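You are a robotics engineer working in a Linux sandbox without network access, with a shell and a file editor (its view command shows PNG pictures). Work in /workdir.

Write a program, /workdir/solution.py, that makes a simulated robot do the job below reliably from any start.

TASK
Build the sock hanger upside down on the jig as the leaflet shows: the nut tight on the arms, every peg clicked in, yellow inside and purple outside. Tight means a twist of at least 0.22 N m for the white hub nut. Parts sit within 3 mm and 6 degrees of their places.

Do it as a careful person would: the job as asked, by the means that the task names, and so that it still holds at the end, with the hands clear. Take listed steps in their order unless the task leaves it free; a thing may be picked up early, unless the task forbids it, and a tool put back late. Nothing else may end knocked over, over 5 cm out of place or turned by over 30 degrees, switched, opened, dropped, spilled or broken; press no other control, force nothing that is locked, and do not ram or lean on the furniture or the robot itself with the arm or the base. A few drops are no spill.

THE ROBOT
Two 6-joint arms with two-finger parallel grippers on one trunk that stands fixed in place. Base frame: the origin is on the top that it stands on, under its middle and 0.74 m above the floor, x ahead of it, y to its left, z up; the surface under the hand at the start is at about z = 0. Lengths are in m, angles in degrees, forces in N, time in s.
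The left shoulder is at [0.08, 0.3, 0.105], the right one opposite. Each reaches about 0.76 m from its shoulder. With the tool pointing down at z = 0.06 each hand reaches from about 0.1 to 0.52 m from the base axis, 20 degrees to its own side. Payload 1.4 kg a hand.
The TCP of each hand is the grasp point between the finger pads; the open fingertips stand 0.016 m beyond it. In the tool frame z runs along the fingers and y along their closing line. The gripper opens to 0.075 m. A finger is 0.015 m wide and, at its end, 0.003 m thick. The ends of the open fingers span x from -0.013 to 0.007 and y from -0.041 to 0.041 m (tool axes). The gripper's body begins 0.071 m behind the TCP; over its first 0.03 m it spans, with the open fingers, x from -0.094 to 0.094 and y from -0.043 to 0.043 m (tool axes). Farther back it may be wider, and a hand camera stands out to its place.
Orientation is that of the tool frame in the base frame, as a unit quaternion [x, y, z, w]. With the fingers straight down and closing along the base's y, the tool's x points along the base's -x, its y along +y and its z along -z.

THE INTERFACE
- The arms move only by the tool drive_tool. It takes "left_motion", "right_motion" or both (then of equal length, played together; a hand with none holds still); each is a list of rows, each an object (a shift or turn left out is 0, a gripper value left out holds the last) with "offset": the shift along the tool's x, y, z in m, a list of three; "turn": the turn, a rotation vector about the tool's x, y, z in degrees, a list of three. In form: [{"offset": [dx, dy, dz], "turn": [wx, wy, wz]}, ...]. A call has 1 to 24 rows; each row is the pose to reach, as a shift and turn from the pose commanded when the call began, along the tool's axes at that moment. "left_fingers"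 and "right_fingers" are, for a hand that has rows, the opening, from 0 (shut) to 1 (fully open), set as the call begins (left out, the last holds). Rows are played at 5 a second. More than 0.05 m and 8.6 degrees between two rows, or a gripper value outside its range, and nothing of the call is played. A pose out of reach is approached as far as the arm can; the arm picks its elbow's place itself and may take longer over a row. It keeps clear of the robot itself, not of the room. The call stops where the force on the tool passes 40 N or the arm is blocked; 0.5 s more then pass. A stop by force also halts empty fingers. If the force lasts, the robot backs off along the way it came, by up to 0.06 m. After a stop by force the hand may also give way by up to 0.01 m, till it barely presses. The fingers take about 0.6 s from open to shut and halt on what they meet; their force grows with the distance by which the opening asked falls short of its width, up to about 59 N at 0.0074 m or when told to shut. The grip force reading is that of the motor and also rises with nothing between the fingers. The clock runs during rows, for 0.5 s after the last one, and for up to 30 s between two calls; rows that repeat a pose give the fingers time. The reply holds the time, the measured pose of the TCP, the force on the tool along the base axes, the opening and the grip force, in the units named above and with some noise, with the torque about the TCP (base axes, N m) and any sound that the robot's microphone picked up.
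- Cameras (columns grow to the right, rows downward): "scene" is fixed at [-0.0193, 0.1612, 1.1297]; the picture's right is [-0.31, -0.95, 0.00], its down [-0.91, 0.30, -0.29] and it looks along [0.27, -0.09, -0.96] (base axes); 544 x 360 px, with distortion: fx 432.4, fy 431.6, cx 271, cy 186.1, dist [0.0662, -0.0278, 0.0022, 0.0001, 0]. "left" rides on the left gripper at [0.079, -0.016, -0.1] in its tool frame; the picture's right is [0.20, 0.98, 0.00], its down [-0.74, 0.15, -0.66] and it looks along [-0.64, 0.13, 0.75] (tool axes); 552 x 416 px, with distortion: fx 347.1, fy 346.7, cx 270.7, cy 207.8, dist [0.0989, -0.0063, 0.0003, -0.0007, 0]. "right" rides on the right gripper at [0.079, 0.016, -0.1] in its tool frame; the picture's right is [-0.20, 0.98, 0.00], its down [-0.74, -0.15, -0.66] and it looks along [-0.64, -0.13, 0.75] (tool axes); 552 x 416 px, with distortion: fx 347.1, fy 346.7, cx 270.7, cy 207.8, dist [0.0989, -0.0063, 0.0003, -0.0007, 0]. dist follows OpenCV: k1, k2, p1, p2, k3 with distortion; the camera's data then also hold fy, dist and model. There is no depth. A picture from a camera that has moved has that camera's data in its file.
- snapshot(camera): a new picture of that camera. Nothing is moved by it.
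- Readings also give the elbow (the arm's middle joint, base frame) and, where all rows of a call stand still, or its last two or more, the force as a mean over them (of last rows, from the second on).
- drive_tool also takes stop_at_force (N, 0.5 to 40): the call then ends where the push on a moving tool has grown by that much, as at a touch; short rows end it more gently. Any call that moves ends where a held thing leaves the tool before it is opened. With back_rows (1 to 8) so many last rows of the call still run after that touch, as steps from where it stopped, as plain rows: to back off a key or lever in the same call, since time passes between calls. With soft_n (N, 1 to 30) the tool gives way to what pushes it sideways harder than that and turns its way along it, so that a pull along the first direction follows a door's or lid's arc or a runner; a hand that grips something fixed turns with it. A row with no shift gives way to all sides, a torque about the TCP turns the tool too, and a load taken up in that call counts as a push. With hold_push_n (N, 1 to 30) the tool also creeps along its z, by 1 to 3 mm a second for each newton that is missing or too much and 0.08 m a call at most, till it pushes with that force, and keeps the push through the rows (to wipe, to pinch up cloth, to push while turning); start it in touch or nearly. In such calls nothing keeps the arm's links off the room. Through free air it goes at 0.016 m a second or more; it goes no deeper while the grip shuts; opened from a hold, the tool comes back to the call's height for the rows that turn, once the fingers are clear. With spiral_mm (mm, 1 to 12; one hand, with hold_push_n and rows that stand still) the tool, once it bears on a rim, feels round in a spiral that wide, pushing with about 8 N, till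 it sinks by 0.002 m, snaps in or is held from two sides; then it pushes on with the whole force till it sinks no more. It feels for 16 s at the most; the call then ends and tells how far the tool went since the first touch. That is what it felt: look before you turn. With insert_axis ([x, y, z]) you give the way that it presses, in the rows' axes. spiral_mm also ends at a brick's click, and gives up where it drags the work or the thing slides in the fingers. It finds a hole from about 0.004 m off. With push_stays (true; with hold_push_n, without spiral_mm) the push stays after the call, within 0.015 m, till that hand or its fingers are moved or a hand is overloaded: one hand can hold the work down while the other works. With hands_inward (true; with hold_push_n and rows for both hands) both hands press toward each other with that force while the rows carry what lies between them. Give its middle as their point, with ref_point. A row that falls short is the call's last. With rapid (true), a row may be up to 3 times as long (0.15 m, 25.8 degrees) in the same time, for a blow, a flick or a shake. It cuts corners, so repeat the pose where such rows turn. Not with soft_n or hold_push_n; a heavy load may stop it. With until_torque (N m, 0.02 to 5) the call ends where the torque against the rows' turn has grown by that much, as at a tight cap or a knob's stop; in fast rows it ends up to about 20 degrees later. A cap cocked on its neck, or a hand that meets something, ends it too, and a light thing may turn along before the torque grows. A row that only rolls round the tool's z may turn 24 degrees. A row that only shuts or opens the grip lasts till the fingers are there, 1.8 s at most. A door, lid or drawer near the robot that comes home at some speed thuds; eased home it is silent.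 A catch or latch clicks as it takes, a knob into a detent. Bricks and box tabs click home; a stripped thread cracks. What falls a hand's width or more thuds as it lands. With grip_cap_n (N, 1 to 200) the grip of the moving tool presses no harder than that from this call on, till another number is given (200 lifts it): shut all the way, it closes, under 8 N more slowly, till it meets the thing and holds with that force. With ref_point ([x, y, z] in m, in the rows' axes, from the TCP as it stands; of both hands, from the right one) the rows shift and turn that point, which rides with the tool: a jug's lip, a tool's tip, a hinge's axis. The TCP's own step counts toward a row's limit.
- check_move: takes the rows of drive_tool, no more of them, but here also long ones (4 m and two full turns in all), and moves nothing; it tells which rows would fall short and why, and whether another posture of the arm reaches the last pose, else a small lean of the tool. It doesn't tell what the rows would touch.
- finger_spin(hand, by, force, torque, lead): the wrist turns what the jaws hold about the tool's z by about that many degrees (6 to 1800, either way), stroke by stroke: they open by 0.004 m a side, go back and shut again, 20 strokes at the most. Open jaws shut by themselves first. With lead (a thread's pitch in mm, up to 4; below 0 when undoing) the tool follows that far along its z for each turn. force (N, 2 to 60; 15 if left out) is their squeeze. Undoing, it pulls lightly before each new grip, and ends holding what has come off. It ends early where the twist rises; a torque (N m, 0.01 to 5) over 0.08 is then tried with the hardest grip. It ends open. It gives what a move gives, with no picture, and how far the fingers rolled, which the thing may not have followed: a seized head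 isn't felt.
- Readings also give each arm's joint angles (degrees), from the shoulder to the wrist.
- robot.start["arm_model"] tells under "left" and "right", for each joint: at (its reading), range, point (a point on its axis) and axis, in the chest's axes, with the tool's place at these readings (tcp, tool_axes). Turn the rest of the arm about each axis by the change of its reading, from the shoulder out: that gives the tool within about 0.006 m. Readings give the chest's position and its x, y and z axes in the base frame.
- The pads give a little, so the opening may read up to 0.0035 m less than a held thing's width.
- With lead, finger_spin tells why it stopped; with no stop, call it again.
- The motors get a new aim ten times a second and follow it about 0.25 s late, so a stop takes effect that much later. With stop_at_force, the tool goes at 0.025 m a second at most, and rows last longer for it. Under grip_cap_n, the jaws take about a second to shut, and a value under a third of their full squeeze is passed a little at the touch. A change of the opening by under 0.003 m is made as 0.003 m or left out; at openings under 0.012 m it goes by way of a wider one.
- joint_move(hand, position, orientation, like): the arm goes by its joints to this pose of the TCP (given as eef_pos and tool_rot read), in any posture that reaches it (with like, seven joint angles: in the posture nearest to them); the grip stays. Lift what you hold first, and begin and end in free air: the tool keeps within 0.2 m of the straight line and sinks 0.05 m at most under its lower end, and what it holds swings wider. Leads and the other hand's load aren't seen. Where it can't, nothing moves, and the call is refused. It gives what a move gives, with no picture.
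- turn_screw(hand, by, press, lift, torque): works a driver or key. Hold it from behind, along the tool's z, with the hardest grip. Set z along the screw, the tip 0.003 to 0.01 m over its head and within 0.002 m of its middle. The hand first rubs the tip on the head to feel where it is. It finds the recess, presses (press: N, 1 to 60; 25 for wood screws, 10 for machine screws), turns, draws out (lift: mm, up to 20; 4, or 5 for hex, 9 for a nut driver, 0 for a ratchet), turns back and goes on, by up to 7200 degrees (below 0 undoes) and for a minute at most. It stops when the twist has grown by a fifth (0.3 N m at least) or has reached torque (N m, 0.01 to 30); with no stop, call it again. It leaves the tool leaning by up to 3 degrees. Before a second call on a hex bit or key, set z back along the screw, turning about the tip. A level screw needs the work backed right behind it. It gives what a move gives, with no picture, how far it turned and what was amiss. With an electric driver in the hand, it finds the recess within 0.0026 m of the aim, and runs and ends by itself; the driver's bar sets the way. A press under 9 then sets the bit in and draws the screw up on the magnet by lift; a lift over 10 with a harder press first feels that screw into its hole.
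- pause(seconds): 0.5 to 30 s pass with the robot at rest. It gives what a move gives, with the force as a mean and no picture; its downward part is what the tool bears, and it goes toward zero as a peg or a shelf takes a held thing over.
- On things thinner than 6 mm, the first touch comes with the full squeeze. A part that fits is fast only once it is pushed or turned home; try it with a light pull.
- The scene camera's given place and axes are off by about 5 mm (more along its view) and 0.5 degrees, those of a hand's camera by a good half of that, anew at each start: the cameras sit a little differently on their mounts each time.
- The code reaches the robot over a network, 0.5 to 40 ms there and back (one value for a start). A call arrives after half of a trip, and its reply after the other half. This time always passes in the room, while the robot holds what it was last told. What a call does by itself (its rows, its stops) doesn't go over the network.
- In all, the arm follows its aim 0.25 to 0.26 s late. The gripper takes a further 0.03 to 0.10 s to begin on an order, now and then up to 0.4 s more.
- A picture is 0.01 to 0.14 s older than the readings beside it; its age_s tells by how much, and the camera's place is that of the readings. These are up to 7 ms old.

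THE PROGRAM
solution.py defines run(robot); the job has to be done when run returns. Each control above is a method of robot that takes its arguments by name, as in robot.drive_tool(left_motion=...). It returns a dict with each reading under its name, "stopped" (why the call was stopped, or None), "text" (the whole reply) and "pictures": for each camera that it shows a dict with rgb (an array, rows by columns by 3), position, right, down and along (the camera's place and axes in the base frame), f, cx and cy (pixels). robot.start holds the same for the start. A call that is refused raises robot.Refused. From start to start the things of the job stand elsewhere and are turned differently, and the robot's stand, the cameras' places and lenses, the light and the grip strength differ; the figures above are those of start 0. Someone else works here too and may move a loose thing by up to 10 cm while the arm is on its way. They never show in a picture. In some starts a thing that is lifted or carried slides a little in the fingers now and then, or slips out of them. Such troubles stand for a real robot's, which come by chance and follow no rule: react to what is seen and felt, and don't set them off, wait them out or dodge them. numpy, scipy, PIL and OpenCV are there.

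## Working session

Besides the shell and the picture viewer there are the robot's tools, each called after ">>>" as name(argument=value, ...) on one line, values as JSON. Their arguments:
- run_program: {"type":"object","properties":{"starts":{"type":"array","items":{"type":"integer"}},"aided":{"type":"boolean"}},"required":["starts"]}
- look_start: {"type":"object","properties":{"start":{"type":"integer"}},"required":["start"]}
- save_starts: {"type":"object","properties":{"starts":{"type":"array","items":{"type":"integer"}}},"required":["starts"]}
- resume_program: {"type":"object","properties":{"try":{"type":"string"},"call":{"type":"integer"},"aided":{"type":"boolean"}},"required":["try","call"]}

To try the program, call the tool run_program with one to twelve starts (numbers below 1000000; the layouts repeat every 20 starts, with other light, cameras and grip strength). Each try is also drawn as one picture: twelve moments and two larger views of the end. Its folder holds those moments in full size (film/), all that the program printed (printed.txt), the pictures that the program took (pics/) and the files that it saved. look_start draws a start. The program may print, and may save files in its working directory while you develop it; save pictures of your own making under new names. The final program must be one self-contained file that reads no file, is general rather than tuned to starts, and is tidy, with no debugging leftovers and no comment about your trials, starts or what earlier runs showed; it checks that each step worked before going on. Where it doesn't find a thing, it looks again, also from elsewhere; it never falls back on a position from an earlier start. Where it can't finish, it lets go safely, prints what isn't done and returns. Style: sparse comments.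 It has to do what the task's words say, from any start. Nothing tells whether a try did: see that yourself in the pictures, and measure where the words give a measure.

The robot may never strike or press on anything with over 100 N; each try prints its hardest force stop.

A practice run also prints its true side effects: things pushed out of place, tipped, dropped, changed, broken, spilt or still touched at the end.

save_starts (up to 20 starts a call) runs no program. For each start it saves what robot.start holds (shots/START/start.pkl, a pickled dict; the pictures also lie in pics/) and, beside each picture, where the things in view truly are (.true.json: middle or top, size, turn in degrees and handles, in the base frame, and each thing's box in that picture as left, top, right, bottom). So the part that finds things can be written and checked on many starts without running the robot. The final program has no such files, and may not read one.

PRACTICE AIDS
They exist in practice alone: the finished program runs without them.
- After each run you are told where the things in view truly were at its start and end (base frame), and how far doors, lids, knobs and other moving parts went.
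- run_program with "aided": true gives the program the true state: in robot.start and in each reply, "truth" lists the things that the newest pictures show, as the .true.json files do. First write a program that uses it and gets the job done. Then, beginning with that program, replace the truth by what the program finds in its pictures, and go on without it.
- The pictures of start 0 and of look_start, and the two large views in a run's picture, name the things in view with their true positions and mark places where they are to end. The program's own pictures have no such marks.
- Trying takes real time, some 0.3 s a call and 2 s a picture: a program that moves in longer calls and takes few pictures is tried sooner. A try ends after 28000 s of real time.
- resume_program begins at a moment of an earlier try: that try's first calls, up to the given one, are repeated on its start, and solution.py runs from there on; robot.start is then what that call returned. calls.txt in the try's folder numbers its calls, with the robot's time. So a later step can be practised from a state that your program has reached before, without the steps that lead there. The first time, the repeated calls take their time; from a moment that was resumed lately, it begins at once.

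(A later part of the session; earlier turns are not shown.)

```bash
cd /workdir && sed -n 1,420p src/world.py
```

```text
# ------------------------------------------------------- what is known where

Posture = namedtuple("Posture", "joints slack opening")

CAMERA_MOUNT = {
    "left": pose(rotation(np.radians((-34.36, -27.97, 74.7))), (0.079, -0.016, -0.1)),
    "right": pose(rotation(np.radians((-29.4, -36.2, 96.85))), (0.079, 0.016, -0.1))}
DRIFT = np.array([0.045, 0.03, 0.02, 0.035, 0.05, 0.03])
USUAL_JOINTS = np.array([0.0, 26.0, 75.0, 80.0, 90.0, 0.0])
SPOTS = np.mgrid[-0.05:0.8:0.015, -0.9:0.9:0.015, 0:1].reshape(3, -1).T
LAYERS = np.array([0.014, 0.066])
SLIP = spread(3, 0.1, 3, 0.3, 8, 0.3)
SLIPS = [pose(about((0, 1, 0), turn), (x, 0, z)) for turn in (0, 15, -15, 35, -35)
         for x in (0, 0.008, -0.008) for z in (0, 0.008)]
ASKEW = spread(6, 6, 6, 12, 12, 12)
SWIVELS = [spun(flat(0, 0, z, 0), (0, 1, 0), way * turn, (0, 0, 0.008))
           for turn in range(30, 110, 12) for way in (1, -1) for z in (0, 0.008)]


class Setback(Exception):
    """A step did not work out."""


class Stale(Setback):
    """A plan no longer fits what is seen."""


class Belief:
    """One Kalman filter over the arms' geometry and the poses of all things."""

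    def __init__(self):
        self.nodes, self.cov = [], np.zeros((0, 0))

    def enrol(self, node, size):
        self.nodes.append(node)
        self.cov = np.pad(self.cov, (0, size))
        return slice(len(self.cov) - size, len(self.cov))

    def reset(self, node, cov):
        self.cov[node.slot] = self.cov[:, node.slot] = 0
        self.cov[node.slot, node.slot] = cov

    def relative(self, thing, camera):
        """Sensitivity and covariance of a thing's pose as a camera sees it."""
        H = adjoint(inv(thing.pose)) @ (thing.jacobian() - camera.jacobian())
        return H, H @ self.cov @ H.T + thing.kind.noise

    def update(self, H, cov, step, narrowed):
        gain = np.linalg.solve(cov, H @ self.cov).T
        self.cov -= gain @ (cov - narrowed) @ gain.T
        self.cov = (self.cov + self.cov.T) / 2
        change = gain @ step
        for node in self.nodes:
            if node.known:
                node.correct(change[node.slot])


class Node:
    """An uncertain pose that rides on its parent's."""

    def __init__(self, belief, size=6):
        self.belief, self.slot = belief, belief.enrol(self, size)
        self.parent = self.local = None

    @property
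    def known(self):
        return self.local is not None

    @property
    def pose(self):
        if not self.known:
            raise Setback(f"the {self} is lost")
        return self.parent.pose @ self.local if self.parent else self.local

    def put(self, T, cov, axes=None, parent=None):
        self.parent, self.local = parent, inv(parent.pose) @ T if parent else T
        self.belief.reset(self, 0)
        self.loosen(cov, axes)

    def hand_to(self, parent):
        """Let it ride on another parent from where it is."""
        T, cov = self.pose, self.belief.cov
        H = adjoint(inv(T)) @ (self.jacobian() - parent.jacobian())
        cov[self.slot] = H @ cov
        cov[:, self.slot] = cov @ H.T
        self.parent, self.local = parent, inv(parent.pose) @ T

    def loosen(self, cov, axes=None):
        A = np.eye(6) if axes is None else adjoint(inv(self.pose) @ axes)
        self.belief.cov[self.slot, self.slot] += A @ cov @ A.T

    def jacobian(self):
        J = self.parent.jacobian() if self.parent else np.zeros((6, len(self.belief.cov)))
        J[:, self.slot] = self.own_jacobian()
        return J

    def own_jacobian(self):
        return adjoint(self.pose)

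    def correct(self, change):
        self.local = nudged(self.local, change)


class Thing(Node):
    def __init__(self, belief, kind, colour):
        super().__init__(belief)
        self.kind, self.colour = kind, colour
        self.edge_colour = colour if kind.marks is kind.shape else None
        self.seen_in = self.held_in = self.seat = self.last_place = None
        self.share = self.clearest = self.sought = 0

    def __str__(self):
        return f"{self.colour} peg" if self.kind is PEG else self.kind.name

    @property
    def centre(self):
        return apply(self.pose, self.kind.shape.centre)

    @property
    def top(self):
        return np.append(self.centre[:2], apply(self.pose, self.kind.shape.corners)[:, 2].max())

    @property
    def loose(self):
        return self.known and not self.seat and not isinstance(self.parent, Linkage)

    def lay(self, T, shift, turn):
        """Take it to rest at T, give or take a shift (mm) and a turn on its support."""
        self.put(T, self.kind.play)
        self.loosen(spread(shift, shift, 0.1, 0.05, 0.05, turn), pose(None, self.centre))

    def relabel(self, twin):
        A, cov = adjoint(inv(twin)), self.belief.cov
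        self.local = self.local @ twin
        cov[self.slot] = A @ cov[self.slot]
        cov[:, self.slot] = cov[:, self.slot] @ A.T

    def unsettle(self, shift):
        if isinstance(self.parent, Thing):
            return self.parent.unsettle(shift / 2)
        turn = math.degrees(shift / 1000 / self.kind.shape.radius)
        free = 1.0 if self.parent or self.kind is HUB else 0.1
        self.loosen(spread(shift, shift, free * shift, free * turn, free * turn, turn),
                    pose(None, self.centre))

    def forget(self):
        self.parent = self.local = self.seen_in = self.seat = None
        self.clearest = 0.0


class Linkage(Node):
    """An arm's true tool pose: each joint has an offset, a sag, a backlash and a drift."""

    def __init__(self, belief, side):
        super().__init__(belief, 24)
        self.side, self.foot = side, np.array([0.06, 0.3 * SIDE[side], 0.0])
        self.parent, self.camera = Node(belief), Node(belief)
        self.parent.local = spun(flat(0.002, 0, 0, 0), (0, 1, 0), -0.9, self.foot + 0.064 * UP)
        self.camera.parent, self.camera.local = self, CAMERA_MOUNT[side]
        tool, points, axes = chain(side, USUAL_JOINTS)
        self.recentring = -twists(points - tool[:3, 3], axes)[:3] * (0, 0, 0, 1, 0.8, 0.8)
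        self.errors = np.zeros((4, 6))
        self.errors[0, 1:3], self.errors[2, 0] = 0.25, 0.09
        self.errors[1] = 0, 0.05, 0, 0.5, 1.27, 0
        self.parts = [Thing(belief, kind, "black") for kind in (*FINGERS, RAIL)]
        self.posture = self.load = self.other = None
        self.doubt()

    def doubt(self, share=1.0):
        """Give up all, or a share, of the trust in what has been learned about the arm."""
        if share == 1:
            for node in (self, self.parent, self.camera):
                self.belief.reset(node, 0)
        offset, sag = (0.6, 0.5, 0.5, 2, 1.6, 2.7), (0, 0.02, 0.02, 0.12, 0.2, 0.2)
        deviations = share * np.r_[offset, sag, 0.04, [0.02] * 5, DRIFT]
        self.belief.cov[self.slot, self.slot] += np.diag(deviations ** 2)
        self.parent.loosen(share ** 2 * spread(4, 3, 2, 0.2, 0.4, 0), pose(None, self.foot))
        self.camera.loosen(share ** 2 * spread(2.7, 2.7, 4, 0.2, 0.2, 0.2))

    def read(self, reply):
        q = np.delete(reply[f"{self.side}_joint angles"], 2)
        tool, points, axes = chain(self.side, q)
        J = twists(points - tool[:3, 3], axes)[:3] * 1000
        miss = (reply[f"{self.side}_eef_pos"] - tool[:3, 3]) * 1000
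        q = q + J.T @ np.linalg.solve(J @ J.T + 4 * np.eye(3), miss)
        slack = self.slack_at(q) if self.posture else np.zeros(6)
        self.take(Posture(q, slack, reply[f"{self.side}_gripper_width"]))

    def slack_at(self, q):
        return np.clip(self.posture.slack - (q - self.posture.joints) / 0.17, -1, 1)

    def drift_kept(self, q):
        return np.exp(-abs(q - self.posture.joints) / 3)

    def bias_at(self, q):
        causes = np.ones(6), gravity_torques(self.side, q), self.slack_at(q), self.drift_kept(q)
        return (self.errors * causes).sum(0)

    def take(self, posture):
        if self.posture:
            kept = self.drift_kept(posture.joints)
            drift = np.arange(self.slot.stop - 6, self.slot.stop)
            self.errors[3] *= kept
            self.belief.cov[drift] *= kept[:, None]
            self.belief.cov[:, drift] *= kept
            self.belief.cov[drift, drift] += (1 - kept ** 2) * DRIFT ** 2
        self.posture = posture
        self.causes = np.array([np.ones(6), gravity_torques(self.side, posture.joints),
                                posture.slack, np.ones(6)])
        for part, s in zip(self.parts, (0.5, -0.5, 0)):
            part.parent, part.local = self, pose(None, (0, s * posture.opening, 0))
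        self.correct(np.zeros(24))

    def correct(self, change):
        self.errors += change.reshape(4, 6)
        self.bias = (self.errors * self.causes).sum(0)
        tool, *self.joint_axes = chain(self.side, self.posture.joints + self.bias)
        self.local = shifted(tool, self.recentring @ self.errors[0])

    def links(self, q):
        """The tool's pose, and the centres of spheres that cover the arm."""
        tool, (_, shoulder, elbow, nod, wrist, _), axes = chain(self.side, q + self.bias)
        crook = elbow + 0.06 * about(axes[2], -76.2) @ unit(nod - elbow)
        centres = [*np.linspace(shoulder, elbow, 6), *np.linspace(crook, nod, 4),
                   wrist - 0.062 * axes[4]]
        return self.base @ tool, apply(self.base, centres)

    @property
    def base(self):
        return self.parent.pose @ pose(None, self.recentring @ self.errors[0])

    def own_jacobian(self):
        J = np.tile(twists(*self.joint_axes), 4) * self.causes.ravel()
        J[:3, :6] += self.recentring
        return adjoint(self.parent.pose) @ J


def screened(eye, pts, things):
    blocked = np.zeros(len(pts), bool)
    for thing in things:
        back = inv(thing.pose)
        blocked |= thing.kind.shape.blocks(apply(back, eye), apply(back, pts))
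    return blocked


def replayed(views):
    """Each view in turn, with its arm's model set back to the posture it had then."""
    for view in views:
        now = view.hand.posture
        view.hand.take(view.posture)
        yield view
        view.hand.take(now)
        view.shed()


class World:
    """Finds the things in the hand cameras' pictures and keeps track of them."""

    def __init__(self, belief):
        self.belief, self.rng = belief, np.random.default_rng(0)
        self.jig, self.block = Thing(belief, JIG, "slot"), Thing(belief, BLOCK, "slot")
        self.tray, self.leaflet = Thing(belief, TRAY, "pegs"), Thing(belief, LEAFLET, "white")
        self.hub, self.nut = Thing(belief, HUB, "white"), Thing(belief, NUT, "white")
        self.arms = [Thing(belief, ARM, "teal") for _ in range(6)]
        self.pegs = [Thing(belief, PEG, colour) for colour in PEG_HOLES for _ in range(6)]
        self.parts = [self.hub, self.nut, *self.arms, *self.pegs]
        self.things = [self.jig, *self.arms, self.block, self.hub, self.nut, *self.pegs,
                       self.tray, self.leaflet]
        self.former_places = []
        self.traces = {t.colour: np.zeros((2, len(LAYERS), len(SPOTS))) for t in self.things}

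    def present(self):
        return [thing for thing in self.things if thing.known]

    def axes(self):
        """The jig's place, with x across the slot and away from the robot."""
        axes = self.jig.pose @ flat(0, 0, 0, 90)
        return axes @ flat(0, 0, 0, 0 if axes[:2, 0] @ (axes[:2, 3] + (0.3, 0)) > 0 else 180)

    def wall(self):
        """The place of the wall behind the leaflet."""
        axes = self.axes()
        corners = apply(inv(axes) @ self.leaflet.pose, LEAFLET.shape.corners)
        return axes @ flat(corners[:, 0].max(), 0, 0, 0)

    def support(self, pts):
        """Height of the top under each point."""
        height = np.zeros(np.shape(pts)[:-1])
        for stand in (self.jig, self.block, self.tray):
            top = stand.kind.shape.high
            if stand.known:
                over = (abs(apply(inv(stand.pose), pts)) < top)[..., :2].all(-1)
                height = np.maximum(height, top[2] * over)
        return height[()]

    def on_table(self, spots):
        """Whether spots lie on the stretch of table that the robot and the things mark out."""
        back = inv(self.axes())
        marks = apply(back, [0 * UP, *self.former_places, *(t.centre for t in self.present())])
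        x, y, _ = apply(back, spots).T
        return (x > marks[0, 0] + 0.02) & (abs(y - y.clip(*np.sort(marks[:, 1])[[0, -1]])) < 0.02)

    def sunk(self, part):
        """How far a part has to be lifted to come free of what it stands in."""
        upright = part.kind in (HUB, PEG) and part.pose[2, 2] > 0.9
        if part.parent is self.hub:
            return 0.009 if part.kind is ARM else 0.014
        return -part.kind.shape.low[2] if upright else 0.0

    def off_hole(self, spot):
        holes = apply(self.tray.pose, np.divide(TRAY_HOLES, 1000))
        return np.linalg.norm((holes - spot)[:, :2], axis=1).min()

    def free_holes(self):
        pegs = [apply(inv(self.tray.pose), peg.centre) for peg in self.pegs if peg.known]
        return [hole for hole in TRAY_HOLES
                if np.linalg.norm(1000 * np.array(pegs) - hole - 15 * UP, axis=1).min() > 35]

    def hidden(self, view, skip, pts):
        others = [other for other in view.hand.parts + self.present() if other is not skip]
        return screened(view.camera[:3, 3], pts, others)

    def edges(self, view, thing, T):
        """The thing's edge samples that the view would show if it were at T."""
        shape, eye = thing.kind.shape, apply(inv(T), view.camera[:3, 3])
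        index, contour, lands = shape.outline(eye)
        points, tangents = shape.points[index], shape.tangents[index]
        uv, ahead = view.project(apply(T, [points, points + tangents]))
        length = np.linalg.norm(ahead - uv, axis=1) * (points[:, 2] > thing.kind.fitted_above)
        use = np.flatnonzero(shape.rank[index] < length / (3 if thing.edge_colour else 5))
        use = use[~shape.blocks(eye, points[use])]
        total = max(len(use), 1)
        use = use[view.lookup(view.inside, uv[use])]
        use = use[~self.hidden(view, thing, apply(T, points[use]))]
        return Edges(points[use], tangents[use], lands[use], contour[use], shape.rim[index[use]],
                     len(use) / total)

    def refine(self, view, thing, prior, cov, start, reach):
        for width in ([reach, 3] if reach > 5 else [reach]):
            edges = self.edges(view, thing, start)
            if len(edges.points) < 20:
                return None, edges.share
            fit = view.fit(edges, thing.edge_colour, prior, cov, start, width)
            start = fit.pose
        return fit, edges.share

    def patch(self, view, thing, centre, reach, mask=None):
        mask = view.colours[thing.colour] if mask is None else mask
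        return Patch(view, mask, centre, thing.kind.marks.radius, reach,
                     functools.partial(self.hidden, view, thing))

    def track(self, view, thing, least_share=0.25):
        """Update a thing from a view: True if it is there, False if not, None if unclear."""
        T, kind = thing.pose, thing.kind
        probes = kind.shape.probes[::7]
        uv = view.project(apply(T, probes))
        shown = view.lookup(view.inside, uv)
        far = np.linalg.norm(thing.centre - view.camera[:3, 3]) > 0.3 + 5 * kind.shape.radius
        if far or shown.mean() < 0.6 * least_share:
            return None
        H, cov = self.belief.relative(thing, view.hand.camera)
        moves = [view.project(apply(nudged(T, d), probes[shown])) - uv[shown]
                 for d in np.linalg.cholesky(cov).T]
        doubt = min(2.5 * math.sqrt(np.square(moves).sum((0, 2)).mean()) + 1.5, 60)
        start, reach = T, doubt
        if kind is TRAY and doubt > 6 or (
                kind is PEG and doubt > 0.018 * view.pixels_per_metre(thing.centre)
                and isinstance(thing.parent, Thing)):
            return None
        if doubt > 9 and kind not in (*FINGERS, LEAFLET):
            patch = self.patch(view, thing, apply(T, kind.marks.centre), doubt)
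            _, moved, share, cover = patch.match(kind.marks, T)
            if share > 0.6 and cover > 0.6:
                start, reach = moved, 6 + doubt / 5
            elif doubt > 18:
                return False if share > 0.8 and thing.edge_colour else None
        fit, share = self.refine(view, thing, T, cov, start, reach)
        if fit is None or share < least_share:
            return None
        surprise = fit.step @ np.linalg.solve(cov, fit.step)
        note("fit", view, thing, fit, share, doubt, surprise)  # DEV
        if fit.score < kind.score * (0.75 + 0.25 * ramp(doubt, 3, 10)):
            return False if share > 0.7 else None
        if surprise > 30:
            thing.unsettle(1.0)
            view.hand.doubt(0.03)
            return None
        self.belief.update(H, cov, fit.step, fit.cov)
        thing.seen_in, thing.share = view, share
        return True

    def holes_show(self, view, arm, T):
        """From -1 to 1: whether the picture has dark spots spaced like the holes of an arm at T."""
        along = np.add.outer(np.add.outer((0, -6, 6), (0, *PEG_HOLES.values())), np.arange(-9, 10))
        pts = apply(T, np.divide([(x, 0, ARM_HEIGHT) for x in along.flat], 1000))
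        uv = view.project(pts)
        shown = view.lookup(view.inside & ~view.gripper, uv) & ~self.hidden(view, arm, pts)
        hole, *beside = view.lookup(view.image[..., 1], uv).reshape(along.shape)
        dark = ramp(hole / np.minimum(*beside), 0.95, 0.85)
        return ((0.25, 0.5, 0.25) @ ((2 * dark - 1) * shown.reshape(along.shape).all(0))).max()

    def check_ends(self, view, arm):
        """Swap an arm's ends where the spacing of its holes shows it to lie the other way round."""
        swap = ARM.twins[0]
        if self.holes_show(view, arm, arm.pose @ swap) > self.holes_show(view, arm, arm.pose) + 0.4:
            note("swapped", arm)  # DEV
            arm.relabel(swap)
            arm.loosen(spread(5, 1, 0, 0, 0, 1))
            self.track(view, arm)

    def identify(self, view, thing):
        """Switch to a look-alike pose of the thing where that explains more of the view."""
        cov = self.belief.relative(thing, view.hand.camera)[1]
        twins, merits = [np.eye(4), *thing.kind.twins], []
        stands = [s for s in (self.jig, self.block) if s.known and thing.kind is HUB
                  and thing.pose[2, 2] > 0.9 and gap(s.pose, thing.pose)[0] < 0.1]
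        for twin in twins:
            T, A = thing.pose @ twin, adjoint(inv(twin))
```

```bash
cd /workdir && sed -n 420,780p src/world.py; cat src/look.py
```

```text
            T, A = thing.pose @ twin, adjoint(inv(twin))
            fit, _ = self.refine(view, thing, T, A @ cov @ A.T, T, 4)
            bonus = 0.05 * T[2, 2]
            if fit and thing.kind is ARM and T[2, 2] > 0.9:
                bonus += 0.4 * self.holes_show(view, thing, fit.pose)
            merit = fit.count * (fit.score - 0.45 + bonus) if fit else 0.0
            merits.append(merit + sum(50 * abs(s.pose[:3, 0] @ T[:3, 0]) for s in stands))
        merits[0] += 0.5
        thing.relabel(twins[np.argmax(merits)])

    def observe(self, view):
        for thing in self.present() * 2:
            if thing.known and thing.seen_in is not view and self.track(view, thing):
                clear = thing.share ** 2 * view.pixels_per_metre(thing.centre)
                needed = 0.7 if thing.kind is ARM and thing.pose[2, 2] < 0.9 else 1.1
                if thing.kind.twins and not thing.parent and clear > needed * thing.clearest:
                    thing.clearest = max(clear, thing.clearest)
                    self.identify(view, thing)
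                if thing.kind is ARM and thing.loose and thing.pose[2, 2] > 0.9:
                    self.check_ends(view, thing)
                if thing.loose and self._doubled(thing):
                    note("doubled", thing)  # DEV
                    thing.forget()

    def _doubled(self, thing):
        """Whether a thing has been mistaken for another of its kind."""
        others = [t for t in self.present() if t.kind is thing.kind and t is not thing]
        return any(t.kind.shape.distance(apply(inv(t.pose), [thing.centre]))[0] < 0.0005
                   for t in others)

    def cover(self, view, thing):
        """Share of a thing's expected silhouette that has its colour, if that can be seen."""
        uv = np.argwhere(view.silhouette([thing], 0))[::7, ::-1]
        if len(uv) < 25 or np.linalg.norm(thing.centre - view.camera[:3, 3]) > 0.4:
            return None
        depth = apply(inv(view.camera), thing.centre)[2] + 0.5 * thing.kind.shape.radius
        rays = np.column_stack([(uv - view.middle) / view.focal, np.ones(len(uv))])
        pts, floor = apply(view.camera, rays * depth), self.support(thing.centre) + 0.003
        pts = np.where(pts[:, 2:] < floor, view.ground(uv, floor), pts)
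        shown = view.lookup(view.inside, uv) & ~self.hidden(view, thing, pts)
        shown &= view.lookup(view.colours["black"], uv) < 0.5
        framed = view.lookup(view.inside, view.project(apply(thing.pose, thing.kind.shape.probes)))
        if depth < 0.05 or shown.mean() < 0.6 or framed.mean() < 0.5:
            return None
        return view.lookup(view.colours[thing.colour], uv[shown]).mean()

    def check_slip(self, view, part):
        """Start afresh on a held part's pose where another one explains the view better."""
        T, tool = part.pose, view.hand.pose
        earlier, part.held_in = part.held_in, view
        if earlier and view.repeats(earlier, part):
            return
        note("changed", bool(earlier))  # DEV
        cov, A = self.belief.relative(part, view.hand.camera)[1], adjoint(inv(T) @ tool)
        stay, _ = self.refine(view, part, T, cov, T, 7)
        if stay is None or self.obscured(view.hand, tool) > 0.3:
            part.held_in = earlier
            return
        best = stay._replace(score=stay.score + 0.09)
        astray = stay.score < 0.3 * part.kind.score
        roll = spread(0, 0, 0, 0, 0, 12 * (astray and part.kind is HUB))
        for slip, reach in itertools.product(SLIPS + SWIVELS if astray else SLIPS, (7, 20)):
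            for yaw in (0, 20, -20) if roll.any() else (0,):
                start = tool @ slip @ part.local @ flat(0, 0, 0, yaw)
                fit, _ = self.refine(view, part, start, cov + A @ SLIP @ A.T + roll, start, reach)
                if fit and fit.score > best.score and fit.count > (0.6 - astray / 5) * stay.count:
                    best = fit
            if reach > 7 and best.score > 1.1 * part.kind.score:
                break
        moved = differ(best.pose, stay.pose, 0.001, 1.5)
        if moved and best.score > (0.6 if astray else 0.85) * part.kind.score:
            note("slip", stay.score, best.score, gap(best.pose, T))  # DEV
            part.local = inv(tool) @ best.pose
            part.loosen((A @ SLIP @ A.T + roll) / 4)

    def touch(self, part, holder, rise):
        """A held part was felt to be higher than thought: it lies nearer to the camera."""
        eye = apply(inv(part.pose), part.parent.camera.pose[:3, 3])
        doubt = np.r_[0.005 * unit(eye), 0, 0, 0]
        part.loosen(np.outer(doubt, doubt) + spread(0, 0, 0, 1, 1, 0))
        H, cov = self.belief.relative(part, holder)
        gain = cov[2] / (cov[2, 2] + 0.0002 ** 2)
        self.belief.update(H, cov, gain * rise, cov - np.outer(gain, cov[2]))
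        note("touch", rise)  # DEV

    def obscured(self, hand, tool):
        """Share of a hand's load that other things would hide from its camera."""
        pts = apply(tool @ hand.load.local, hand.load.kind.shape.probes[::3])
        eye = (tool @ hand.camera.local)[:3, 3]
        others = [thing for thing in self.present() if thing is not hand.load]
        return np.average(screened(eye, pts, others), weights=np.square(pts - eye).sum(1) ** -2)

    def update(self, view):
        """Take in a new view: measure what is known, drop what has gone, find what is missing."""
        for part in self.parts:
            if part.parent is view.hand:
                self.check_slip(view, part)
        self.observe(view)
        for part in self.parts:
            if part.known and part.seen_in is not view and part.loose:
                cover = self.cover(view, part)
                if cover is not None and cover < 0.25:
                    note("gone", part, cover)  # DEV
                    self.lose(part)
        self.discover(view, [*self.parts, self.block])
        if self.hub.loose and self.sunk(self.hub) and not self.block.known:
            self.locate_block([view])
        view.shed()

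    def discover(self, view, things):
        """Try the missing ones of these things on the blobs that nothing known explains."""
        for colour in dict.fromkeys(thing.colour for thing in things if not thing.known):
            alike = [t for t in self.present() if t.edge_colour == colour]
            coloured = view.colours[colour] * view.inside
            mask = coloured * ~view.silhouette(alike, 3)
            if colour == "white" and self.jig.known and self.leaflet.known:
                mask *= apply(inv(self.wall()), view.ground(np.indices(view.size).T, 0))[..., 0] < 0
            solid = cv2.morphologyEx(np.uint8(mask > 0.5), cv2.MORPH_OPEN, np.ones((3, 3)))
            count, labels = cv2.connectedComponents(cv2.dilate(solid, np.ones((5, 5))))
            areas = np.bincount(labels[solid > 0], minlength=count)
            hints = np.zeros(mask.shape)
            for label in [k for k in np.argsort(-areas)[:12] if areas[k] > 30]:
                blob = (labels == label) * mask
                missing = {t.kind: t for t in things if t.colour == colour and not t.known}
                guesses = [(*match, thing) for thing in missing.values() for match in
                           self._guess(view, thing, thing.kind.rests, blob, coloured - mask)]
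                if not missing or self._explain(view, guesses, blob.sum()):
                    continue
                hint = view.on_wood(labels == label) if guesses else -1
                if not any(self._explain_askew(view, thing, blob, coloured - mask)
                           for thing in missing.values() if hint > 0.5 and thing.sought > 5):
                    hints[labels == label] = hint
            spots = self.spots().reshape(-1, 3)
            uv = view.project(spots)
            shown = view.lookup(view.inside & ~view.gripper, uv)
            shown[shown] = ~self.hidden(view, None, spots[shown])
            weight = shown * (0.06 / np.square(spots - view.camera[:3, 3]).sum(1)).clip(0, 1)
            self.traces[colour] += np.reshape([weight * view.lookup(hints, uv), weight],
                                              self.traces[colour].shape)

    def spots(self):
        return SPOTS + UP * (self.support(SPOTS) + LAYERS[:, None])[..., None]

    def lose(self, part):
        if part.known:
            part.last_place, part.sought = part.centre, 0
            part.forget()
            near = np.linalg.norm((SPOTS - part.last_place)[:, :2], axis=1) < 0.3
            self.traces[part.colour][..., near] = 0

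    def likely_spot(self, part):
        """Where to look for a part: at unexplained colour, else where nobody has looked yet."""
        origin = self.jig.centre if part.last_place is None else part.last_place
        reach = 0.35 if part.last_place is None else 0.1
        prior = 0.12 / (1 + np.square((SPOTS - origin)[:, :2] / reach).sum(1))
        layers = 2 if part is self.hub else 1
        hits, looks = self.traces[part.colour][:, :layers]
        chance, spots = (hits + prior) / (looks + 0.4), self.spots()[:layers]
        chance[1:] -= 0.3 + 10 * self.support(SPOTS)
        for thing in self.present():
            if thing.colour == part.colour and thing in self.parts:
                chance *= thing.kind.shape.distance(apply(inv(thing.pose), spots[0])) > 0.02
        chance *= ramp(STAND.distance(spots[0]), 0.005, 0.03) * ramp(SPOTS[:, 0], -0.1, 0.1)
        chance *= np.hypot(SPOTS[:, 0] - 0.06, abs(SPOTS[:, 1]) - 0.3) < 0.78
        chance *= abs(apply(inv(self.axes()), SPOTS)[:, 0] + 0.05) < 0.41
        if self.leaflet.known:
            x, y, _ = apply(inv(self.leaflet.pose), SPOTS).T
            chance *= (x < -0.01) | (abs(y) > 0.23)
        spot = spots.reshape(-1, 3)[chance.argmax()]
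        near = np.exp(-np.square((spots - spot) / 0.06).sum(2))
        looks += near * (0.5 + 0.5 * looks)
        return spot

    def _best_guess(self, view, guesses, area, play=0.0):
        guesses = [g for g in guesses if g[0] > 0.25 * area and g[2] > 0.75 and g[3] > 0.7]
        guesses.sort(key=lambda guess: -guess[0])
        best = 0.0, None, None, None
        for gain, T, _, _, thing in guesses[:min(6 + len(guesses) // 10, 30)]:
            thing.lay(T, 5, 5)
            cov = self.belief.relative(thing, view.hand.camera)[1] + play
            fit, _ = self.refine(view, thing, T, cov, T, 8 if thing.edge_colour else 20)
            thing.forget()
            if fit and (merit := fit.score / thing.kind.score + gain / area) > best[0]:
                best = merit, thing, T, fit.pose
        return best

    def _explain_askew(self, view, part, blob, claimed):
        """Try a part in any attitude, as it may have come to lean on something."""
        attitudes = self.rng.uniform((26, 0), (180, 360), (50, 2))
        rests = [*part.kind.rests, *itertools.starmap(part.kind.resting, attitudes)]
        guesses = [(*match, part) for match in self._guess(view, part, rests, blob, claimed)]
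        merit, _, _, fitted = self._best_guess(view, guesses, blob.sum(), ASKEW)
        note("askew", part, merit)  # DEV
        if merit > 1.9:
            part.lay(fitted, 2, 2)
            self.identify(view, part)
            part.lay(part.pose, 30, 6)
            part.loosen(ASKEW)
            if self._unlikely(view, part) or not self.track(view, part, 0.55):
                part.forget()
        return part.known

    def _explain(self, view, guesses, area):
        _, thing, T, fitted = self._best_guess(view, guesses, area)
        if thing is None:
            return False
        centre, goal = (apply(U, thing.kind.marks.centre) for U in (T, fitted))
        axis = 2 if math.hypot(*T[:2, 2]) > 0.5 else 0
        T = spun(T, UP, heading(fitted[:3, axis]) - heading(T[:3, axis]), centre)
        if thing.kind is HUB:
            T = T @ flat(0, 0, 0, heading(T[:3, :3].T @ fitted[:3, 0]))
        thing.lay(shifted(T, view.ground(view.project(goal), centre[2]) - centre), 2, 2)
        self.identify(view, thing)
        thing.lay(thing.pose, 30, 6)
        least_share = 0.3 if thing is self.jig else 0.55
        if not self._unlikely(view, thing) and self.track(view, thing, least_share):
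            note("found", view, thing)  # DEV
            return True
        thing.forget()
        return False

    def _unlikely(self, view, thing):
        if thing.kind is PEG and self.sunk(thing) and self.off_hole(thing.centre) > 0.005:
            return True
        reach = 0.04 if thing.kind is ARM else 0.008
        return any(other is not thing and other.kind is thing.kind and other.seen_in is not view
                   and np.linalg.norm(other.centre - thing.centre) < reach
                   for other in self.present())

    def _guess(self, view, thing, rests, blob, claimed):
        uv, area = np.argwhere(blob > 0.5).mean(0)[::-1], blob.sum()
        kind, floor = thing.kind, 0.0
        if thing in self.parts:
            floor = next(top for top in (JIG_TOP / 1000, TRAY_TOP / 1000, 0.0)
                         if not top or self.support(view.ground(uv, top + 0.01)) == top)
        patches = {}
        for rest in rests:
            standing = kind in (HUB, PEG) and rest[2, 2] > 0.9
            holder = max(floor, BLOCK_TOP / 1000) if kind is HUB else TRAY_TOP / 1000
            rest = shifted(rest, UP * (holder if standing else floor))
            height = round(apply(rest, kind.marks.centre)[2], 3)
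            spot = view.ground(uv, height)
            size = area / (kind.marks.radius * view.pixels_per_metre(spot)) ** 2
            if not (0.02 < size < 4 and np.linalg.norm(spot - view.hand.foot) < 0.85):
                continue
            if standing and kind is PEG and self.off_hole(spot) > 0.012:
                continue
            if height not in patches:
                reach = 0.45 * kind.marks.radius * view.pixels_per_metre(spot)
                patches[height] = self.patch(view, thing, spot, reach, blob + claimed / 2)
            round_one = kind is NUT and abs(rest[2, 2]) > 0.9
            step = 360 if round_one else 15 if thing.colour == "white" else 6
            for yaw in range(0, kind.period, step):
                yield patches[height].match(kind.marks, flat(*spot[:2], 0, yaw) @ rest)

    def locate_tray(self, views):
        """Search for the tray's pattern of pegs, and tell the colour in each hole."""
        cell = 0.005
        grid = np.moveaxis(np.mgrid[-0.1:0.8:cell, -0.8:0.8:cell, 0.045:0.061:0.015], 0, -1)
        yellow = purple = looks = 0.0
        for view in replayed(views):
            uv = view.project(grid)
            weight = view.lookup(view.inside & ~view.gripper, uv)
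            weight = weight / np.square(grid - view.camera[:3, 3]).sum(-1)
            yellow += (view.lookup(view.colours["yellow"], uv) * weight).sum(-1)
            purple += (view.lookup(view.colours["purple"], uv) * weight).sum(-1)
            looks += weight.sum(-1)
        shade = cv2.GaussianBlur((yellow - purple) / (looks + 10), (0, 0), 1)
        best = (0.15, None, None)
        for yaw in range(0, 180, 2):
            holes = np.round(apply(flat(0, 0, 0, yaw), TRAY_HOLES)[:, :2] / 1000 / cell).astype(int)
            score = np.mean([np.roll(abs(shade), -hole, (0, 1)) for hole in holes], axis=0)
            at = np.unravel_index(score.argmax(), score.shape)
            if score[at] > best[0]:
                best = score[at], flat(*grid[at][0, :2], 0, yaw), (holes + at) % shade.shape
        note("tray", best[0])  # DEV
        if best[1] is not None:
            self.tray.lay(best[1], 5, 2)
            for peg, k in zip(self.pegs, np.argsort(-shade[tuple(best[2].T)])):
                self.stand_in_tray(peg, k)

    def stand_in_tray(self, peg, k):
        hole = self.tray.pose @ pose(None, np.divide(TRAY_HOLES[k], 1000))
        peg.put(hole, spread(0.3, 0.3, 0.1, 0.7, 0.7, 3), parent=self.tray)

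    def locate_leaflet(self, views):
        """Search behind the jig for the sheet, which is cooler in tone than all around it."""
        def border(x0, x1, y0, y1, out):
            loop = oblong(x0 - out, x1 + out, y0 - out, y1 + out, 0)
            return np.concatenate(np.linspace(loop, np.roll(loop, -1, 0), 7)[1:-1])

        pairs = [np.concatenate([border(*LEAFLET_SHEET, out), border(*LEAFLET_SQUARE, -out)])
                 for out in (-6, 9)]
        axes = self.axes()
        poses = np.array([axes @ flat(x, y, 0, yaw) for x in np.arange(0.13, 0.31, 0.008)
                          for y in np.arange(-0.24, 0.245, 0.01) for yaw in range(-15, 16, 3)])
        pts = apply_each(poses, apply(LEAFLET_FACE, pairs)[:, None] / 1000)
        score = np.zeros(len(poses))
        for view in replayed(views):
            if view.lookup(view.inside, view.project(pts[0, ::50])).mean() > 0.2:
                usable = view.inside & ~view.gripper & ~view.silhouette([self.jig], 2)
                for some in np.array_split(np.arange(len(poses)), 20):
                    uv = view.project(pts[:, some])
                    paper, beside = view.lookup(view.warmth, uv)
                    contrast = np.clip(beside - paper, -0.15, 0.15) * (paper < 0.1)
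                    score[some] += (contrast * view.lookup(usable, uv).all(0)).sum(1)
        note("leaflet", score.max(), np.percentile(score, 99))  # DEV
        if score.max() > 2:
            self.leaflet.lay(poses[score.argmax()], 5, 1.5)

    def locate_block(self, views):
        """Search for the block under a standing hub, which hides its slot."""
        best = (BLOCK.score, None)
        for view in replayed(views):
            if not self.track(view, self.hub, 0.7):
                continue
            for yaw, (x, y) in itertools.product((0, 60, 120), [(0, 0)] + [
                    (x, y) for x in np.linspace(-0.045, 0.045, 7) for y in (-0.037, 0.037)]):
                T = flat(*self.hub.pose[:2, 3], 0, heading(self.hub.pose[:3, 0]) + yaw)
                T = T @ flat(x, y, 0, 0)
                fit, share = self.refine(view, self.block, T, spread(6, 6, 0.5, 0.2, 0.2, 4), T, 12)
                if fit and share > 0.3 and fit.score > best[0]:
                    best = fit.score, flat(*fit.pose[:2, 3], 0, heading(fit.pose[:3, 0]))
        if best[1] is not None:
            self.block.lay(best[1], 2, 2)
            self.hub.clearest = 0.0

    def digest(self, views, wanted):
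        """Calibrate the arms afresh from a set of views, and map the table."""
        for hand in {view.hand for view in views}:
            hand.doubt()
        for thing in self.present():
            if thing in wanted:
                thing.forget()
                self.traces[thing.colour] *= 0
            elif not thing.parent:
                thing.lay(thing.pose, 4, 1.5)
        for view in replayed(views):
            if view.posture.opening > 0.03:
                for finger in view.hand.parts[:2]:
                    self.track(view, finger)
            self.observe(view)
            self.discover(view, wanted)

    def survey(self, views):
        self.digest(views, [*self.arms, self.jig, self.block])
        self.locate_tray(views)
        if self.jig.known:
            self.locate_leaflet(views)
        self.digest(views, [*self.arms, self.hub, self.nut])
        if self.hub.known and self.hub.pose[2, 2] > 0.9 and not self.block.known:
            self.locate_block(views)
        self.digest(views, [])


# ------------------------------------------------------------ looking about

# Azimuth towards the middle, radius, height, lean and roll of the tool.
SWEEP = [(0, 0.24, 0.2, 25, 0), (35, 0.24, 0.2, 25, 0), (65, 0.24, 0.2, 25, 0),
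         (65, 0.2, 0.16, 5, 20), (65, 0.18, 0.16, 3, -85), (35, 0.24, 0.16, 5, -30),
         (10, 0.24, 0.16, 5, 60), (-20, 0.24, 0.16, 5, 0), (-35, 0.24, 0.2, 25, 0),
         (-70, 0.22, 0.18, 15, 0), (-65, 0.18, 0.16, 3, 85)]


class Lookout:
    """Moves the hand cameras to where things can be found and measured."""

    def __init__(self, world, hands):
        self.world, self.hands, self.gazes = world, hands, []

    def survey(self):
        world = self.world
        views = [View(hand.robot.start["pictures"][hand.side], hand) for hand in self.hands]
        for hand in self.hands:
            hand.slide(shifted(spun(hand.pose, (0, 1, 0), -12, hand.pose[:3, 3]), (-0.03, 0, 0.05)))
            hand.resync()
        for offset in (0, 12, -12):
            for hand, (azimuth, radius, z, lean, roll) in itertools.product(self.hands, SWEEP):
                yaw = -(azimuth + offset) * SIDE[hand.side]
                T = downward(hand.foot + radius * direction(yaw) + z * UP, yaw, lean)
                with contextlib.suppress(Setback):
                    hand.travel(inverse(hand.side, T @ flat(0, 0, 0, roll * SIDE[hand.side]))[0],
                                NEARLY_SHUT)
                    views.append(hand.picture())
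            world.survey(sorted(views, key=lambda view: view.hand.side))
            DEV.pop('fits', None)  # DEV
            if world.jig.known and world.tray.known and world.leaflet.known:
                return
            views = views[:2]
        raise Setback("the jig, the tray or the leaflet was not found")

    def look(self, hand):
        view = hand.picture()
        self.world.update(view)
        note("look", view)  # DEV
        return view

    def viewpoints(self, hand, spot):
        """Tool poses that have the spot in view ahead of the fingertips, with their cost."""
        yaw = heading(spot - hand.foot)
        eye, ray = hand.camera.local[:3, 3], hand.camera.local[:3, :3] @ unit((0, -0.36, 1))
        turns = np.array([
            about(direction(yaw + 90), -lean) @ about(direction(yaw), sway)
            @ downward(spot, yaw + roll)[:3, :3] for lean in range(-30, 76, 15)
            for sway in range(-40, 41, 20) for roll in (-100, -50, 0, 50, 100)])
        before = [gaze for aim, gaze in self.gazes[-6:] if np.linalg.norm(aim - spot) < 0.05]
        stale = sum(np.exp(-np.square(turns @ ray - gaze @ ray).sum(1) / 0.15)
                    + 0.6 * np.exp(-np.square(turns - gaze).sum((1, 2)) / 2) for gaze in before)
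        lowest = 0.06 if self.world.hub.known and self.world.block.known else 0.125
        for distance in (0.2, 0.25, 0.31, 0.38, 0.46):
            tools = np.array([pose(R, spot - R @ (eye + distance * ray)) for R in turns])
            q, room = hand.solve(tools)
            costs = 10 * distance + stale + 2 * (turns @ ray)[:, 2]
            costs += span(q - hand.posture.joints)
            costs += 4 * np.linalg.norm(spot - hand.foot)
            for k in np.flatnonzero((room > 5) & (tools[:, 2, 3] > lowest)):
                yield costs[k], hand, tools[k]

    def look_at(self, spot, size, thing=None, hands=None):
        hands = hands or self.hands
        rooms = {hand: Room(hand) for hand in hands}
        others = [t for t in self.world.present() if t is not thing and t.parent not in hands]
        marks = spot + np.vstack([ring(0, 0, 0, 0.01, 4), ring(0, 0, 0, size, 8)])
        options = sorted((option for hand in hands for option in self.viewpoints(hand, spot)),
                         key=lambda option: option[0])
        usable = []
        for cost, hand, T in options:
            if len(usable) > 2 and cost > min(option[0] for option in usable):
                break
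            shown = hand.sees(T, marks) & ~screened((T @ hand.camera.local)[:3, 3], marks, others)
            if rooms[hand].pose_clearance(T) > 0.015:
                usable.append((cost + 6 * (1 - shown.mean()), hand, T))
        for _, hand, T in sorted(usable, key=lambda option: option[0])[:3]:
            self.gazes.append((spot, T[:3, :3]))
            with contextlib.suppress(Setback):
                hand.travel(T, None if hand.load else NEARLY_SHUT)
                return self.look(hand)
        return None

    def sight(self, thing, hands=None):
        """Measure a thing from close by."""
        for attempt in range(4):
            size = min(thing.kind.shape.radius, 0.035)
            view = self.look_at((thing.centre + thing.top) / 2, size, thing, hands)
            if not thing.known or view and thing.seen_in is view:
                return thing.known
            if attempt or not view:
                hands = None
        return False

    def search(self, parts, looks):
        for _ in range(looks):
            if part := next((part for part in parts if not part.known), None):
                spot = self.world.likely_spot(part)
                part.sought += 1
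                note("search", part, spot)  # DEV
                self.look_at(spot, part.kind.shape.radius + 0.015)

    def calibrate(self):
        """Show each hand a well-known thing from several sides."""
        def handiness(mark):
            company = sum(np.linalg.norm(mark.centre - other.centre) < 0.15 for other in marks)
            return 0.02 * min(company, 4) - abs(np.linalg.norm(mark.centre - hand.foot) - 0.36)

        world = self.world
        for hand in self.hands:
            mark = None
            for _ in range(5):
                marks = [thing for thing in (*world.arms, *world.pegs) if thing.seen_in]
                if mark not in marks:
                    mark = max([*marks, world.jig], key=handiness)
                self.look_at(mark.top, 0.02, mark, [hand])
```

```bash
cd /workdir && cat src/models.py; cat dev/rp.py dev/tl.py dev/pv.py dev/r15.py
```

```text
# ------------------------------------------------------------------ models

JIG_TOP, TRAY_TOP, BLOCK_TOP = 70.0, 16.0, 64.0
PIN_RADIUS, ARM_HEIGHT, NOTCH, STEM = 24.0, 15.0, 22.0, 9.5
PEG_HOLES = {"yellow": 56.0, "purple": 102.0}
TRAY_HOLES = [(x, y, TRAY_TOP) for x in (-75, -25, 25, 75) for y in (-48, 0, 48)]
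LEAFLET_FACE = pose(np.column_stack([(0, -1, 0), (0.5, 0, 0.866), (-0.866, 0, 0.5)]), (0, 0, 2))
LEAFLET_SHEET, LEAFLET_SQUARE = (-210, 210, 0, 297), (107, 197, 22, 106)

PEG_SOLIDS = [lathe([(6.2, 0), (6.2, 4)]), mirrored([(8.6, 8.2), (6.3, 42.5), (3.6, 52.3)], 11.8),
              lathe([(1.8, -STEM), (2.8, -8), (2.6, 8.2)], n=12)]
FINGER_RINGS = np.array([oblong(-6, 6.2, 0, 2.8, 15.9), oblong(-26.2, 6.5, 0, 7.4, -11),
                         oblong(-75.6, 6.3, 6, 24, -50.5), oblong(-95, 6, 7, 28, -62)])
FINGER_SOLIDS = [FINGER_RINGS[k:k + 2] for k in range(3)]


def hub_solids():
    solids = [lathe([(42, 0), (42, 4)], n=48), lathe([(7.7, 4), (7.7, 38.5), (5.8, 40.7)]),
              slab(46, 11.8, -9.4, 0)]
    wedge = np.array([[(28.1, -7.2, z), (38.8, -13.4, z), (38.8, 13.4, z), (28.1, 7.2, z)]
                      for z in (4, 11.1)])
    pin = lathe([(2.8, 4), (2.8, 12), (1.8, 13)], PIN_RADIUS, n=12)
    for k in range(6):
        solids += [wedge @ about(UP, 60 * k + 30).T, pin @ about(UP, 60 * k).T]
    bends = np.radians(np.arange(0, 271, 30))
    hook = [(0, 0, -9)] + [(16 * math.sin(a), 0, 16 * math.cos(a) - 39) for a in bends]
    return solids + [rod(a, b, 2.7) for a, b in zip(hook, hook[1:])]


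class Kind:
    """A sort of thing: its shape, the coloured marks it is found by and the ways it rests."""

    def __init__(self, name, shape, error, score, marks=None, rests=((0, 0),), period=360,
                 twins=(), play=(0, 0, 0, 0, 0, 0), fitted_above=-1.0, odd_rests=()):
        self.score = score
        self.name, self.shape, self.marks, self.period = name, shape, marks or shape, period
        self.twins, self.play, self.fitted_above = twins, spread(*play), fitted_above
        self.steady = [self.resting(*rest) for rest in rests]
        self.rests = self.steady + [self.resting(*rest) for rest in odd_rests]
        turn = math.degrees(error / 1000 / shape.radius)
        A = adjoint(pose(None, shape.centre))
        self.noise = A @ spread(error, error, error, turn, turn, turn) @ A.T

    def resting(self, tilt, roll):
        R = about((1, 0, 0), tilt) @ about(UP, roll)
        x, y, _ = R @ self.shape.centre
        return pose(R, (-x, -y, -(self.shape.corners @ R[2]).min() if tilt else 0.0))


def spread(x, y, z, tilt_x, tilt_y, yaw):
    """Covariance of a pose from deviations in mm and degrees."""
    return np.diag(np.r_[np.array([x, y, z]) / 1000, np.radians([tilt_x, tilt_y, yaw])] ** 2)


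def slotted(name, solids, length, width, top, error):
    slot = slab(length, width, top - 0.1, top)
    return Kind(name, Shape(solids, [(slot[1], UP)], 1.2), error, 0.78, Shape([slot]),
                period=180, fitted_above=0.05)


JIG = slotted("jig", [slab(290, 270, 58, JIG_TOP), box(100, 120, -125, 125, 0, 58),
                      box(-120, -100, -125, 125, 0, 58)], 47.2, 13.1, JIG_TOP, 0.3)
BLOCK = slotted("block", [slab(90, 60, 0, BLOCK_TOP)], 52, 16, BLOCK_TOP, 0.5)
TRAY = Kind("tray", Shape([slab(190, 132, 0, TRAY_TOP)], step=1.2), 0.5, 0.8,
            Shape([PEG_SOLIDS[1] + hole for hole in TRAY_HOLES], step=5), period=180,
            fitted_above=0.0155)
LEAFLET = Kind("leaflet", Shape([apply(LEAFLET_FACE, box(*LEAFLET_SHEET, -2, 0)),
                                 box(4, 192, -210, 210, 0, 1)],
                                [(apply(LEAFLET_FACE, oblong(*LEAFLET_SQUARE, 0)),
                                  LEAFLET_FACE[:3, 2])], 1.5), 3.0, 0.55, fitted_above=0.0015)
HUB = Kind("hub", Shape(hub_solids()), 0.15, 0.55, play=(0.7, 0.7, 0.7, 2.5, 2.5, 10),
           rests=[(55, 10), (55, 170)] + [(139.5, roll) for roll in range(30, 360, 60)],
           odd_rests=[(0, 0), (180, 0)],
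           twins=[flat(0, 0, 0, yaw) for yaw in range(60, 360, 60)])
ARM = Kind("arm", Shape([box(-8.5, NOTCH, -7, 7, 5, ARM_HEIGHT),
                         box(NOTCH, 114, -7, 7, 0, ARM_HEIGHT)],
                        [(ring(x, 0, ARM_HEIGHT, 3.4), UP) for x in (0, *PEG_HOLES.values())]
                        + [(ring(0, 0, 5, 3.4), -UP)]),
           0.1, 0.68, rests=[(0, 0), (90, 0), (-90, 0), (180, 0)],
           twins=[spun(spun(np.eye(4), (1, 0, 0), roll, (0, 0, 0.0075)), UP, yaw, (0.05275, 0, 0))
                  for roll in (0, 90, 180, 270) for yaw in (0, 180)][1:])
NUT = Kind("nut", Shape([lathe([(27, 0), (27, 3.7)], n=40), lathe([(17.2, 3.7), (17.2, 22)], n=32)],
                        [(ring(0, 0, 22, 8.3, 24), UP), (ring(0, 0, 0, 8.3, 24), -UP)]),
           0.15, 0.58, rests=[(0, 0), (118, 0), (180, 0)])
PEG = Kind("peg", Shape(PEG_SOLIDS), 0.25, 0.5, rests=[(90, 0), (94, 90)], odd_rests=[(0, 0)],
           play=(0.3, 0.3, 0, 1, 1, 3))
FINGERS = [Kind("finger", Shape([solid * (1, s, 1) for solid in FINGER_SOLIDS]), 0.3, 0.5,
                fitted_above=-0.045) for s in (1, -1)]
RAIL = Kind("rail", Shape([box(-95, 7, -50, 50, -85, -59)], step=5), 1.0, 1.0)
# replay the pictures of a tidy run through World
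from off import *
np.set_printoptions(precision=3,suppress=True,linewidth=200)
def tidy(a):
    d=rundir(a); C=[l.split() for l in open(d+'/calls.txt')]
    P=sorted((f for f in glob.glob(d+'/pics/*.png') if '/000_' not in f),key=lambda f:int(os.path.basename(f).split('_')[0]))
    PIC=dict(zip([int(l[0]) for l in C if l[3]=='snapshot'],P)); PIC[-1]=d+'/pics/000_left.png'; PIC[0]=d+'/pics/000_right.png'
    w=World(Belief()); r=pickle.load(open('/workdir/shots/0/start.pkl','rb')); H=[Hand(FakeRobot(r),w,s) for s in SIDE]; H[0].other,H[1].other=H[1],H[0]
    def view(n,opening):
        j=json.load(open(PIC[n][:-4]+'.json')); j['rgb']=cv2.imread(PIC[n])[...,::-1]; h=H['right' in PIC[n]]
        T=pose(Rotation.from_matrix(np.array([j['right'],j['down'],j['along']]).T).as_matrix(),j['position'])@inv(CAMERA_MOUNT[h.side])
        q=inverse(h.side,T)[0]; h.take(Posture(q,h.slack_at(q),opening)); return View(j,h)
    return w,H,PIC,view
if __name__=='__main__':
    w,H,PIC,view=tidy('034:120'); ns=sorted(PIC)
    views=[view(n,.075 if n<=0 else .004) for n in ns[:24]]
    w.survey(sorted(views,key=lambda v:v.hand.side)); print([str(t) for t in w.things if not t.known])
    for n in ns[24:]:
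        if n>120: break
        w.update(view(n,.004 if n<116 else .03))
    print([str(t) for t in w.things if not t.known]); B=table_frame(0)@flat(.17,.07,0,-90); print(B[:3,3],w.block.known and (w.block.pose[:3,3],heading(w.block.pose[:3,0])))
    h=H[1]; view(126,.015); q0=h.posture.joints; loc=inv(shifted(h.pose,-.012*UP))@w.hub.pose; view(129,.015); q1=h.posture.joints
    for q in np.linspace(q0,q1,16):
        T=h.links(q)[0]; p=apply(T@loc,HUB.shape.probes); print(T[:3,3],'%.3f'%p[:,2].min(),'block %.0f'%(1000*BLOCK.shape.distance(apply(inv(B),p)).min()),'pegs %.0f'%(1000*min(PEG.shape.distance(apply(inv(g.pose),p)).min() for g in w.pegs if g.known)))
import sys,json,glob,os,numpy as np
d=sorted(glob.glob(f'/workdir/runs/*_start{sys.argv[1]}'))[-1] if ':' not in sys.argv[1] else '/workdir/runs/%s_start%s'%tuple(sys.argv[1].split(':'))
a,b=int(sys.argv[2]),int(sys.argv[3])
L=[l.split() for l in open(d+'/calls.txt')]
t0=0;out=''
P=sorted((f for f in glob.glob(d+'/pics/*.json') if '/000_' not in f),key=lambda f:int(os.path.basename(f).split('_')[0]))
PIC=dict(zip([int(l[0]) for l in L if l[3]=='snapshot'],P))
def tcp(f,side):
    j=json.load(open(f)); C=np.eye(4); C[:3,:3]=np.array([j['right'],j['down'],j['along']]).T; C[:3,3]=j['position']
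    s=1 if side=='left' else -1
    M=np.eye(4); M[:3,:3]=np.array([[.2*s,.98,0],[-.74,.15*s,-.66],[-.64,.13*s,.75]]).T; M[:3,3]=(.079,-.016*s,-.1)
    return C@np.linalg.inv(M)
for l in L:
    n,t,name=int(l[0]),float(l[1]),l[3]
    if a<=n<=b:
        if name=='snapshot':
            f=[PIC[n]]
            if f:
                side=f[0].split('_')[-1][:-5]; T=tcp(f[0],side)
                out+=f' [{n} {side[0]} %d,%d,%d]\n'%tuple(T[:3,3]*1000)
            else: out+=' S?'
        else: out+=(' %.1f'%(t-t0) if name=='drive_tool' else ' J' if t-t0<1.1 else ' J%.1f'%(t-t0))+' '.join(l[4:])
    t0=t
print(out.replace('\n',''))
import sys,glob,os,numpy as np,cv2
d='/workdir/runs/%s_start%s'%tuple(sys.argv[1].split(':'))
L=[l.split() for l in open(d+'/calls.txt')]
P=sorted((f for f in glob.glob(d+'/pics/*.png') if '/000_' not in f),key=lambda f:int(os.path.basename(f).split('_')[0]))
PIC=dict(zip([int(l[0]) for l in L if l[3]=='snapshot'],P))
ns=[]
for a in sys.argv[2:]:
    if '-' in a: lo,hi=map(int,a.split('-')); ns+=[n for n in PIC if lo<=n<=hi]
    else: ns.append(int(a))
ims=[]
for n in ns:
    im=cv2.imread(PIC[n]); cv2.putText(im,str(n),(5,25),0,.8,(0,0,255),2); ims.append(im)
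c=3 if len(ims)>4 or len(ims)==3 else 2
while len(ims)%c: ims.append(ims[0]*0)
cv2.imwrite('/workdir/v/a.png',np.vstack([np.hstack(ims[k:k+c]) for k in range(0,len(ims),c)]))
from rp import *
import time
w,H,PIC,view=tidy('049:169'); ns=sorted(PIC)
views=[view(n,.075 if n<=0 else .004) for n in ns[:24]]
w.survey(sorted(views,key=lambda v:v.hand.side))
def rep(n): 
    W=inv(w.axes())@w.wall(); Lf=inv(w.axes())@w.leaflet.pose
    print(n,'wall',W[0,3].round(3),'leaflet',Lf[:2,3],round(heading(Lf[:3,0]),1),'axes',round(heading(w.axes()[:3,0]),1))
rep(0)
for n in ns[24:]:
    if n>120: break
    w.update(view(n,.004))
rep(n)
for a in w.arms: a.forget()
for n in (601,604,613,617,620,623,626):
    w.lose(w.arms[5]); w.update(view(n,.004)); rep(n); a=w.arms[5]
    if a.known: print('   ',a.centre,round(heading(a.pose[:3,0])),a.pose[2,:3],'to wall',apply(inv(w.wall())@a.pose,ARM.shape.corners)[:,0].max().round(3))
pickle.dump(({k:t.pose for k,t in enumerate(w.things) if t.known},[(h.errors,h.parent.local,h.camera.local) for h in H]),open('/tmp/w169.pkl','wb'))
ims=[]
for n in (613,617,620,623):
    v=view(n,.004); im=draw(w,v,1.0)
    for x,c in ((0,(0,255,255)),(0.05,(255,0,0))):
        p=apply(w.wall(),[(x,y,0) for y in np.arange(-.9,0,.005)]); p=p[apply(inv(v.camera),p)[:,2]>.02]
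        for u in v.project(p): cv2.circle(im,tuple(np.clip(u,-999,999).astype(int).tolist()),1,c,-1)
    ims.append(im)
mos(ims,'/workdir/v/a.png',2)
```

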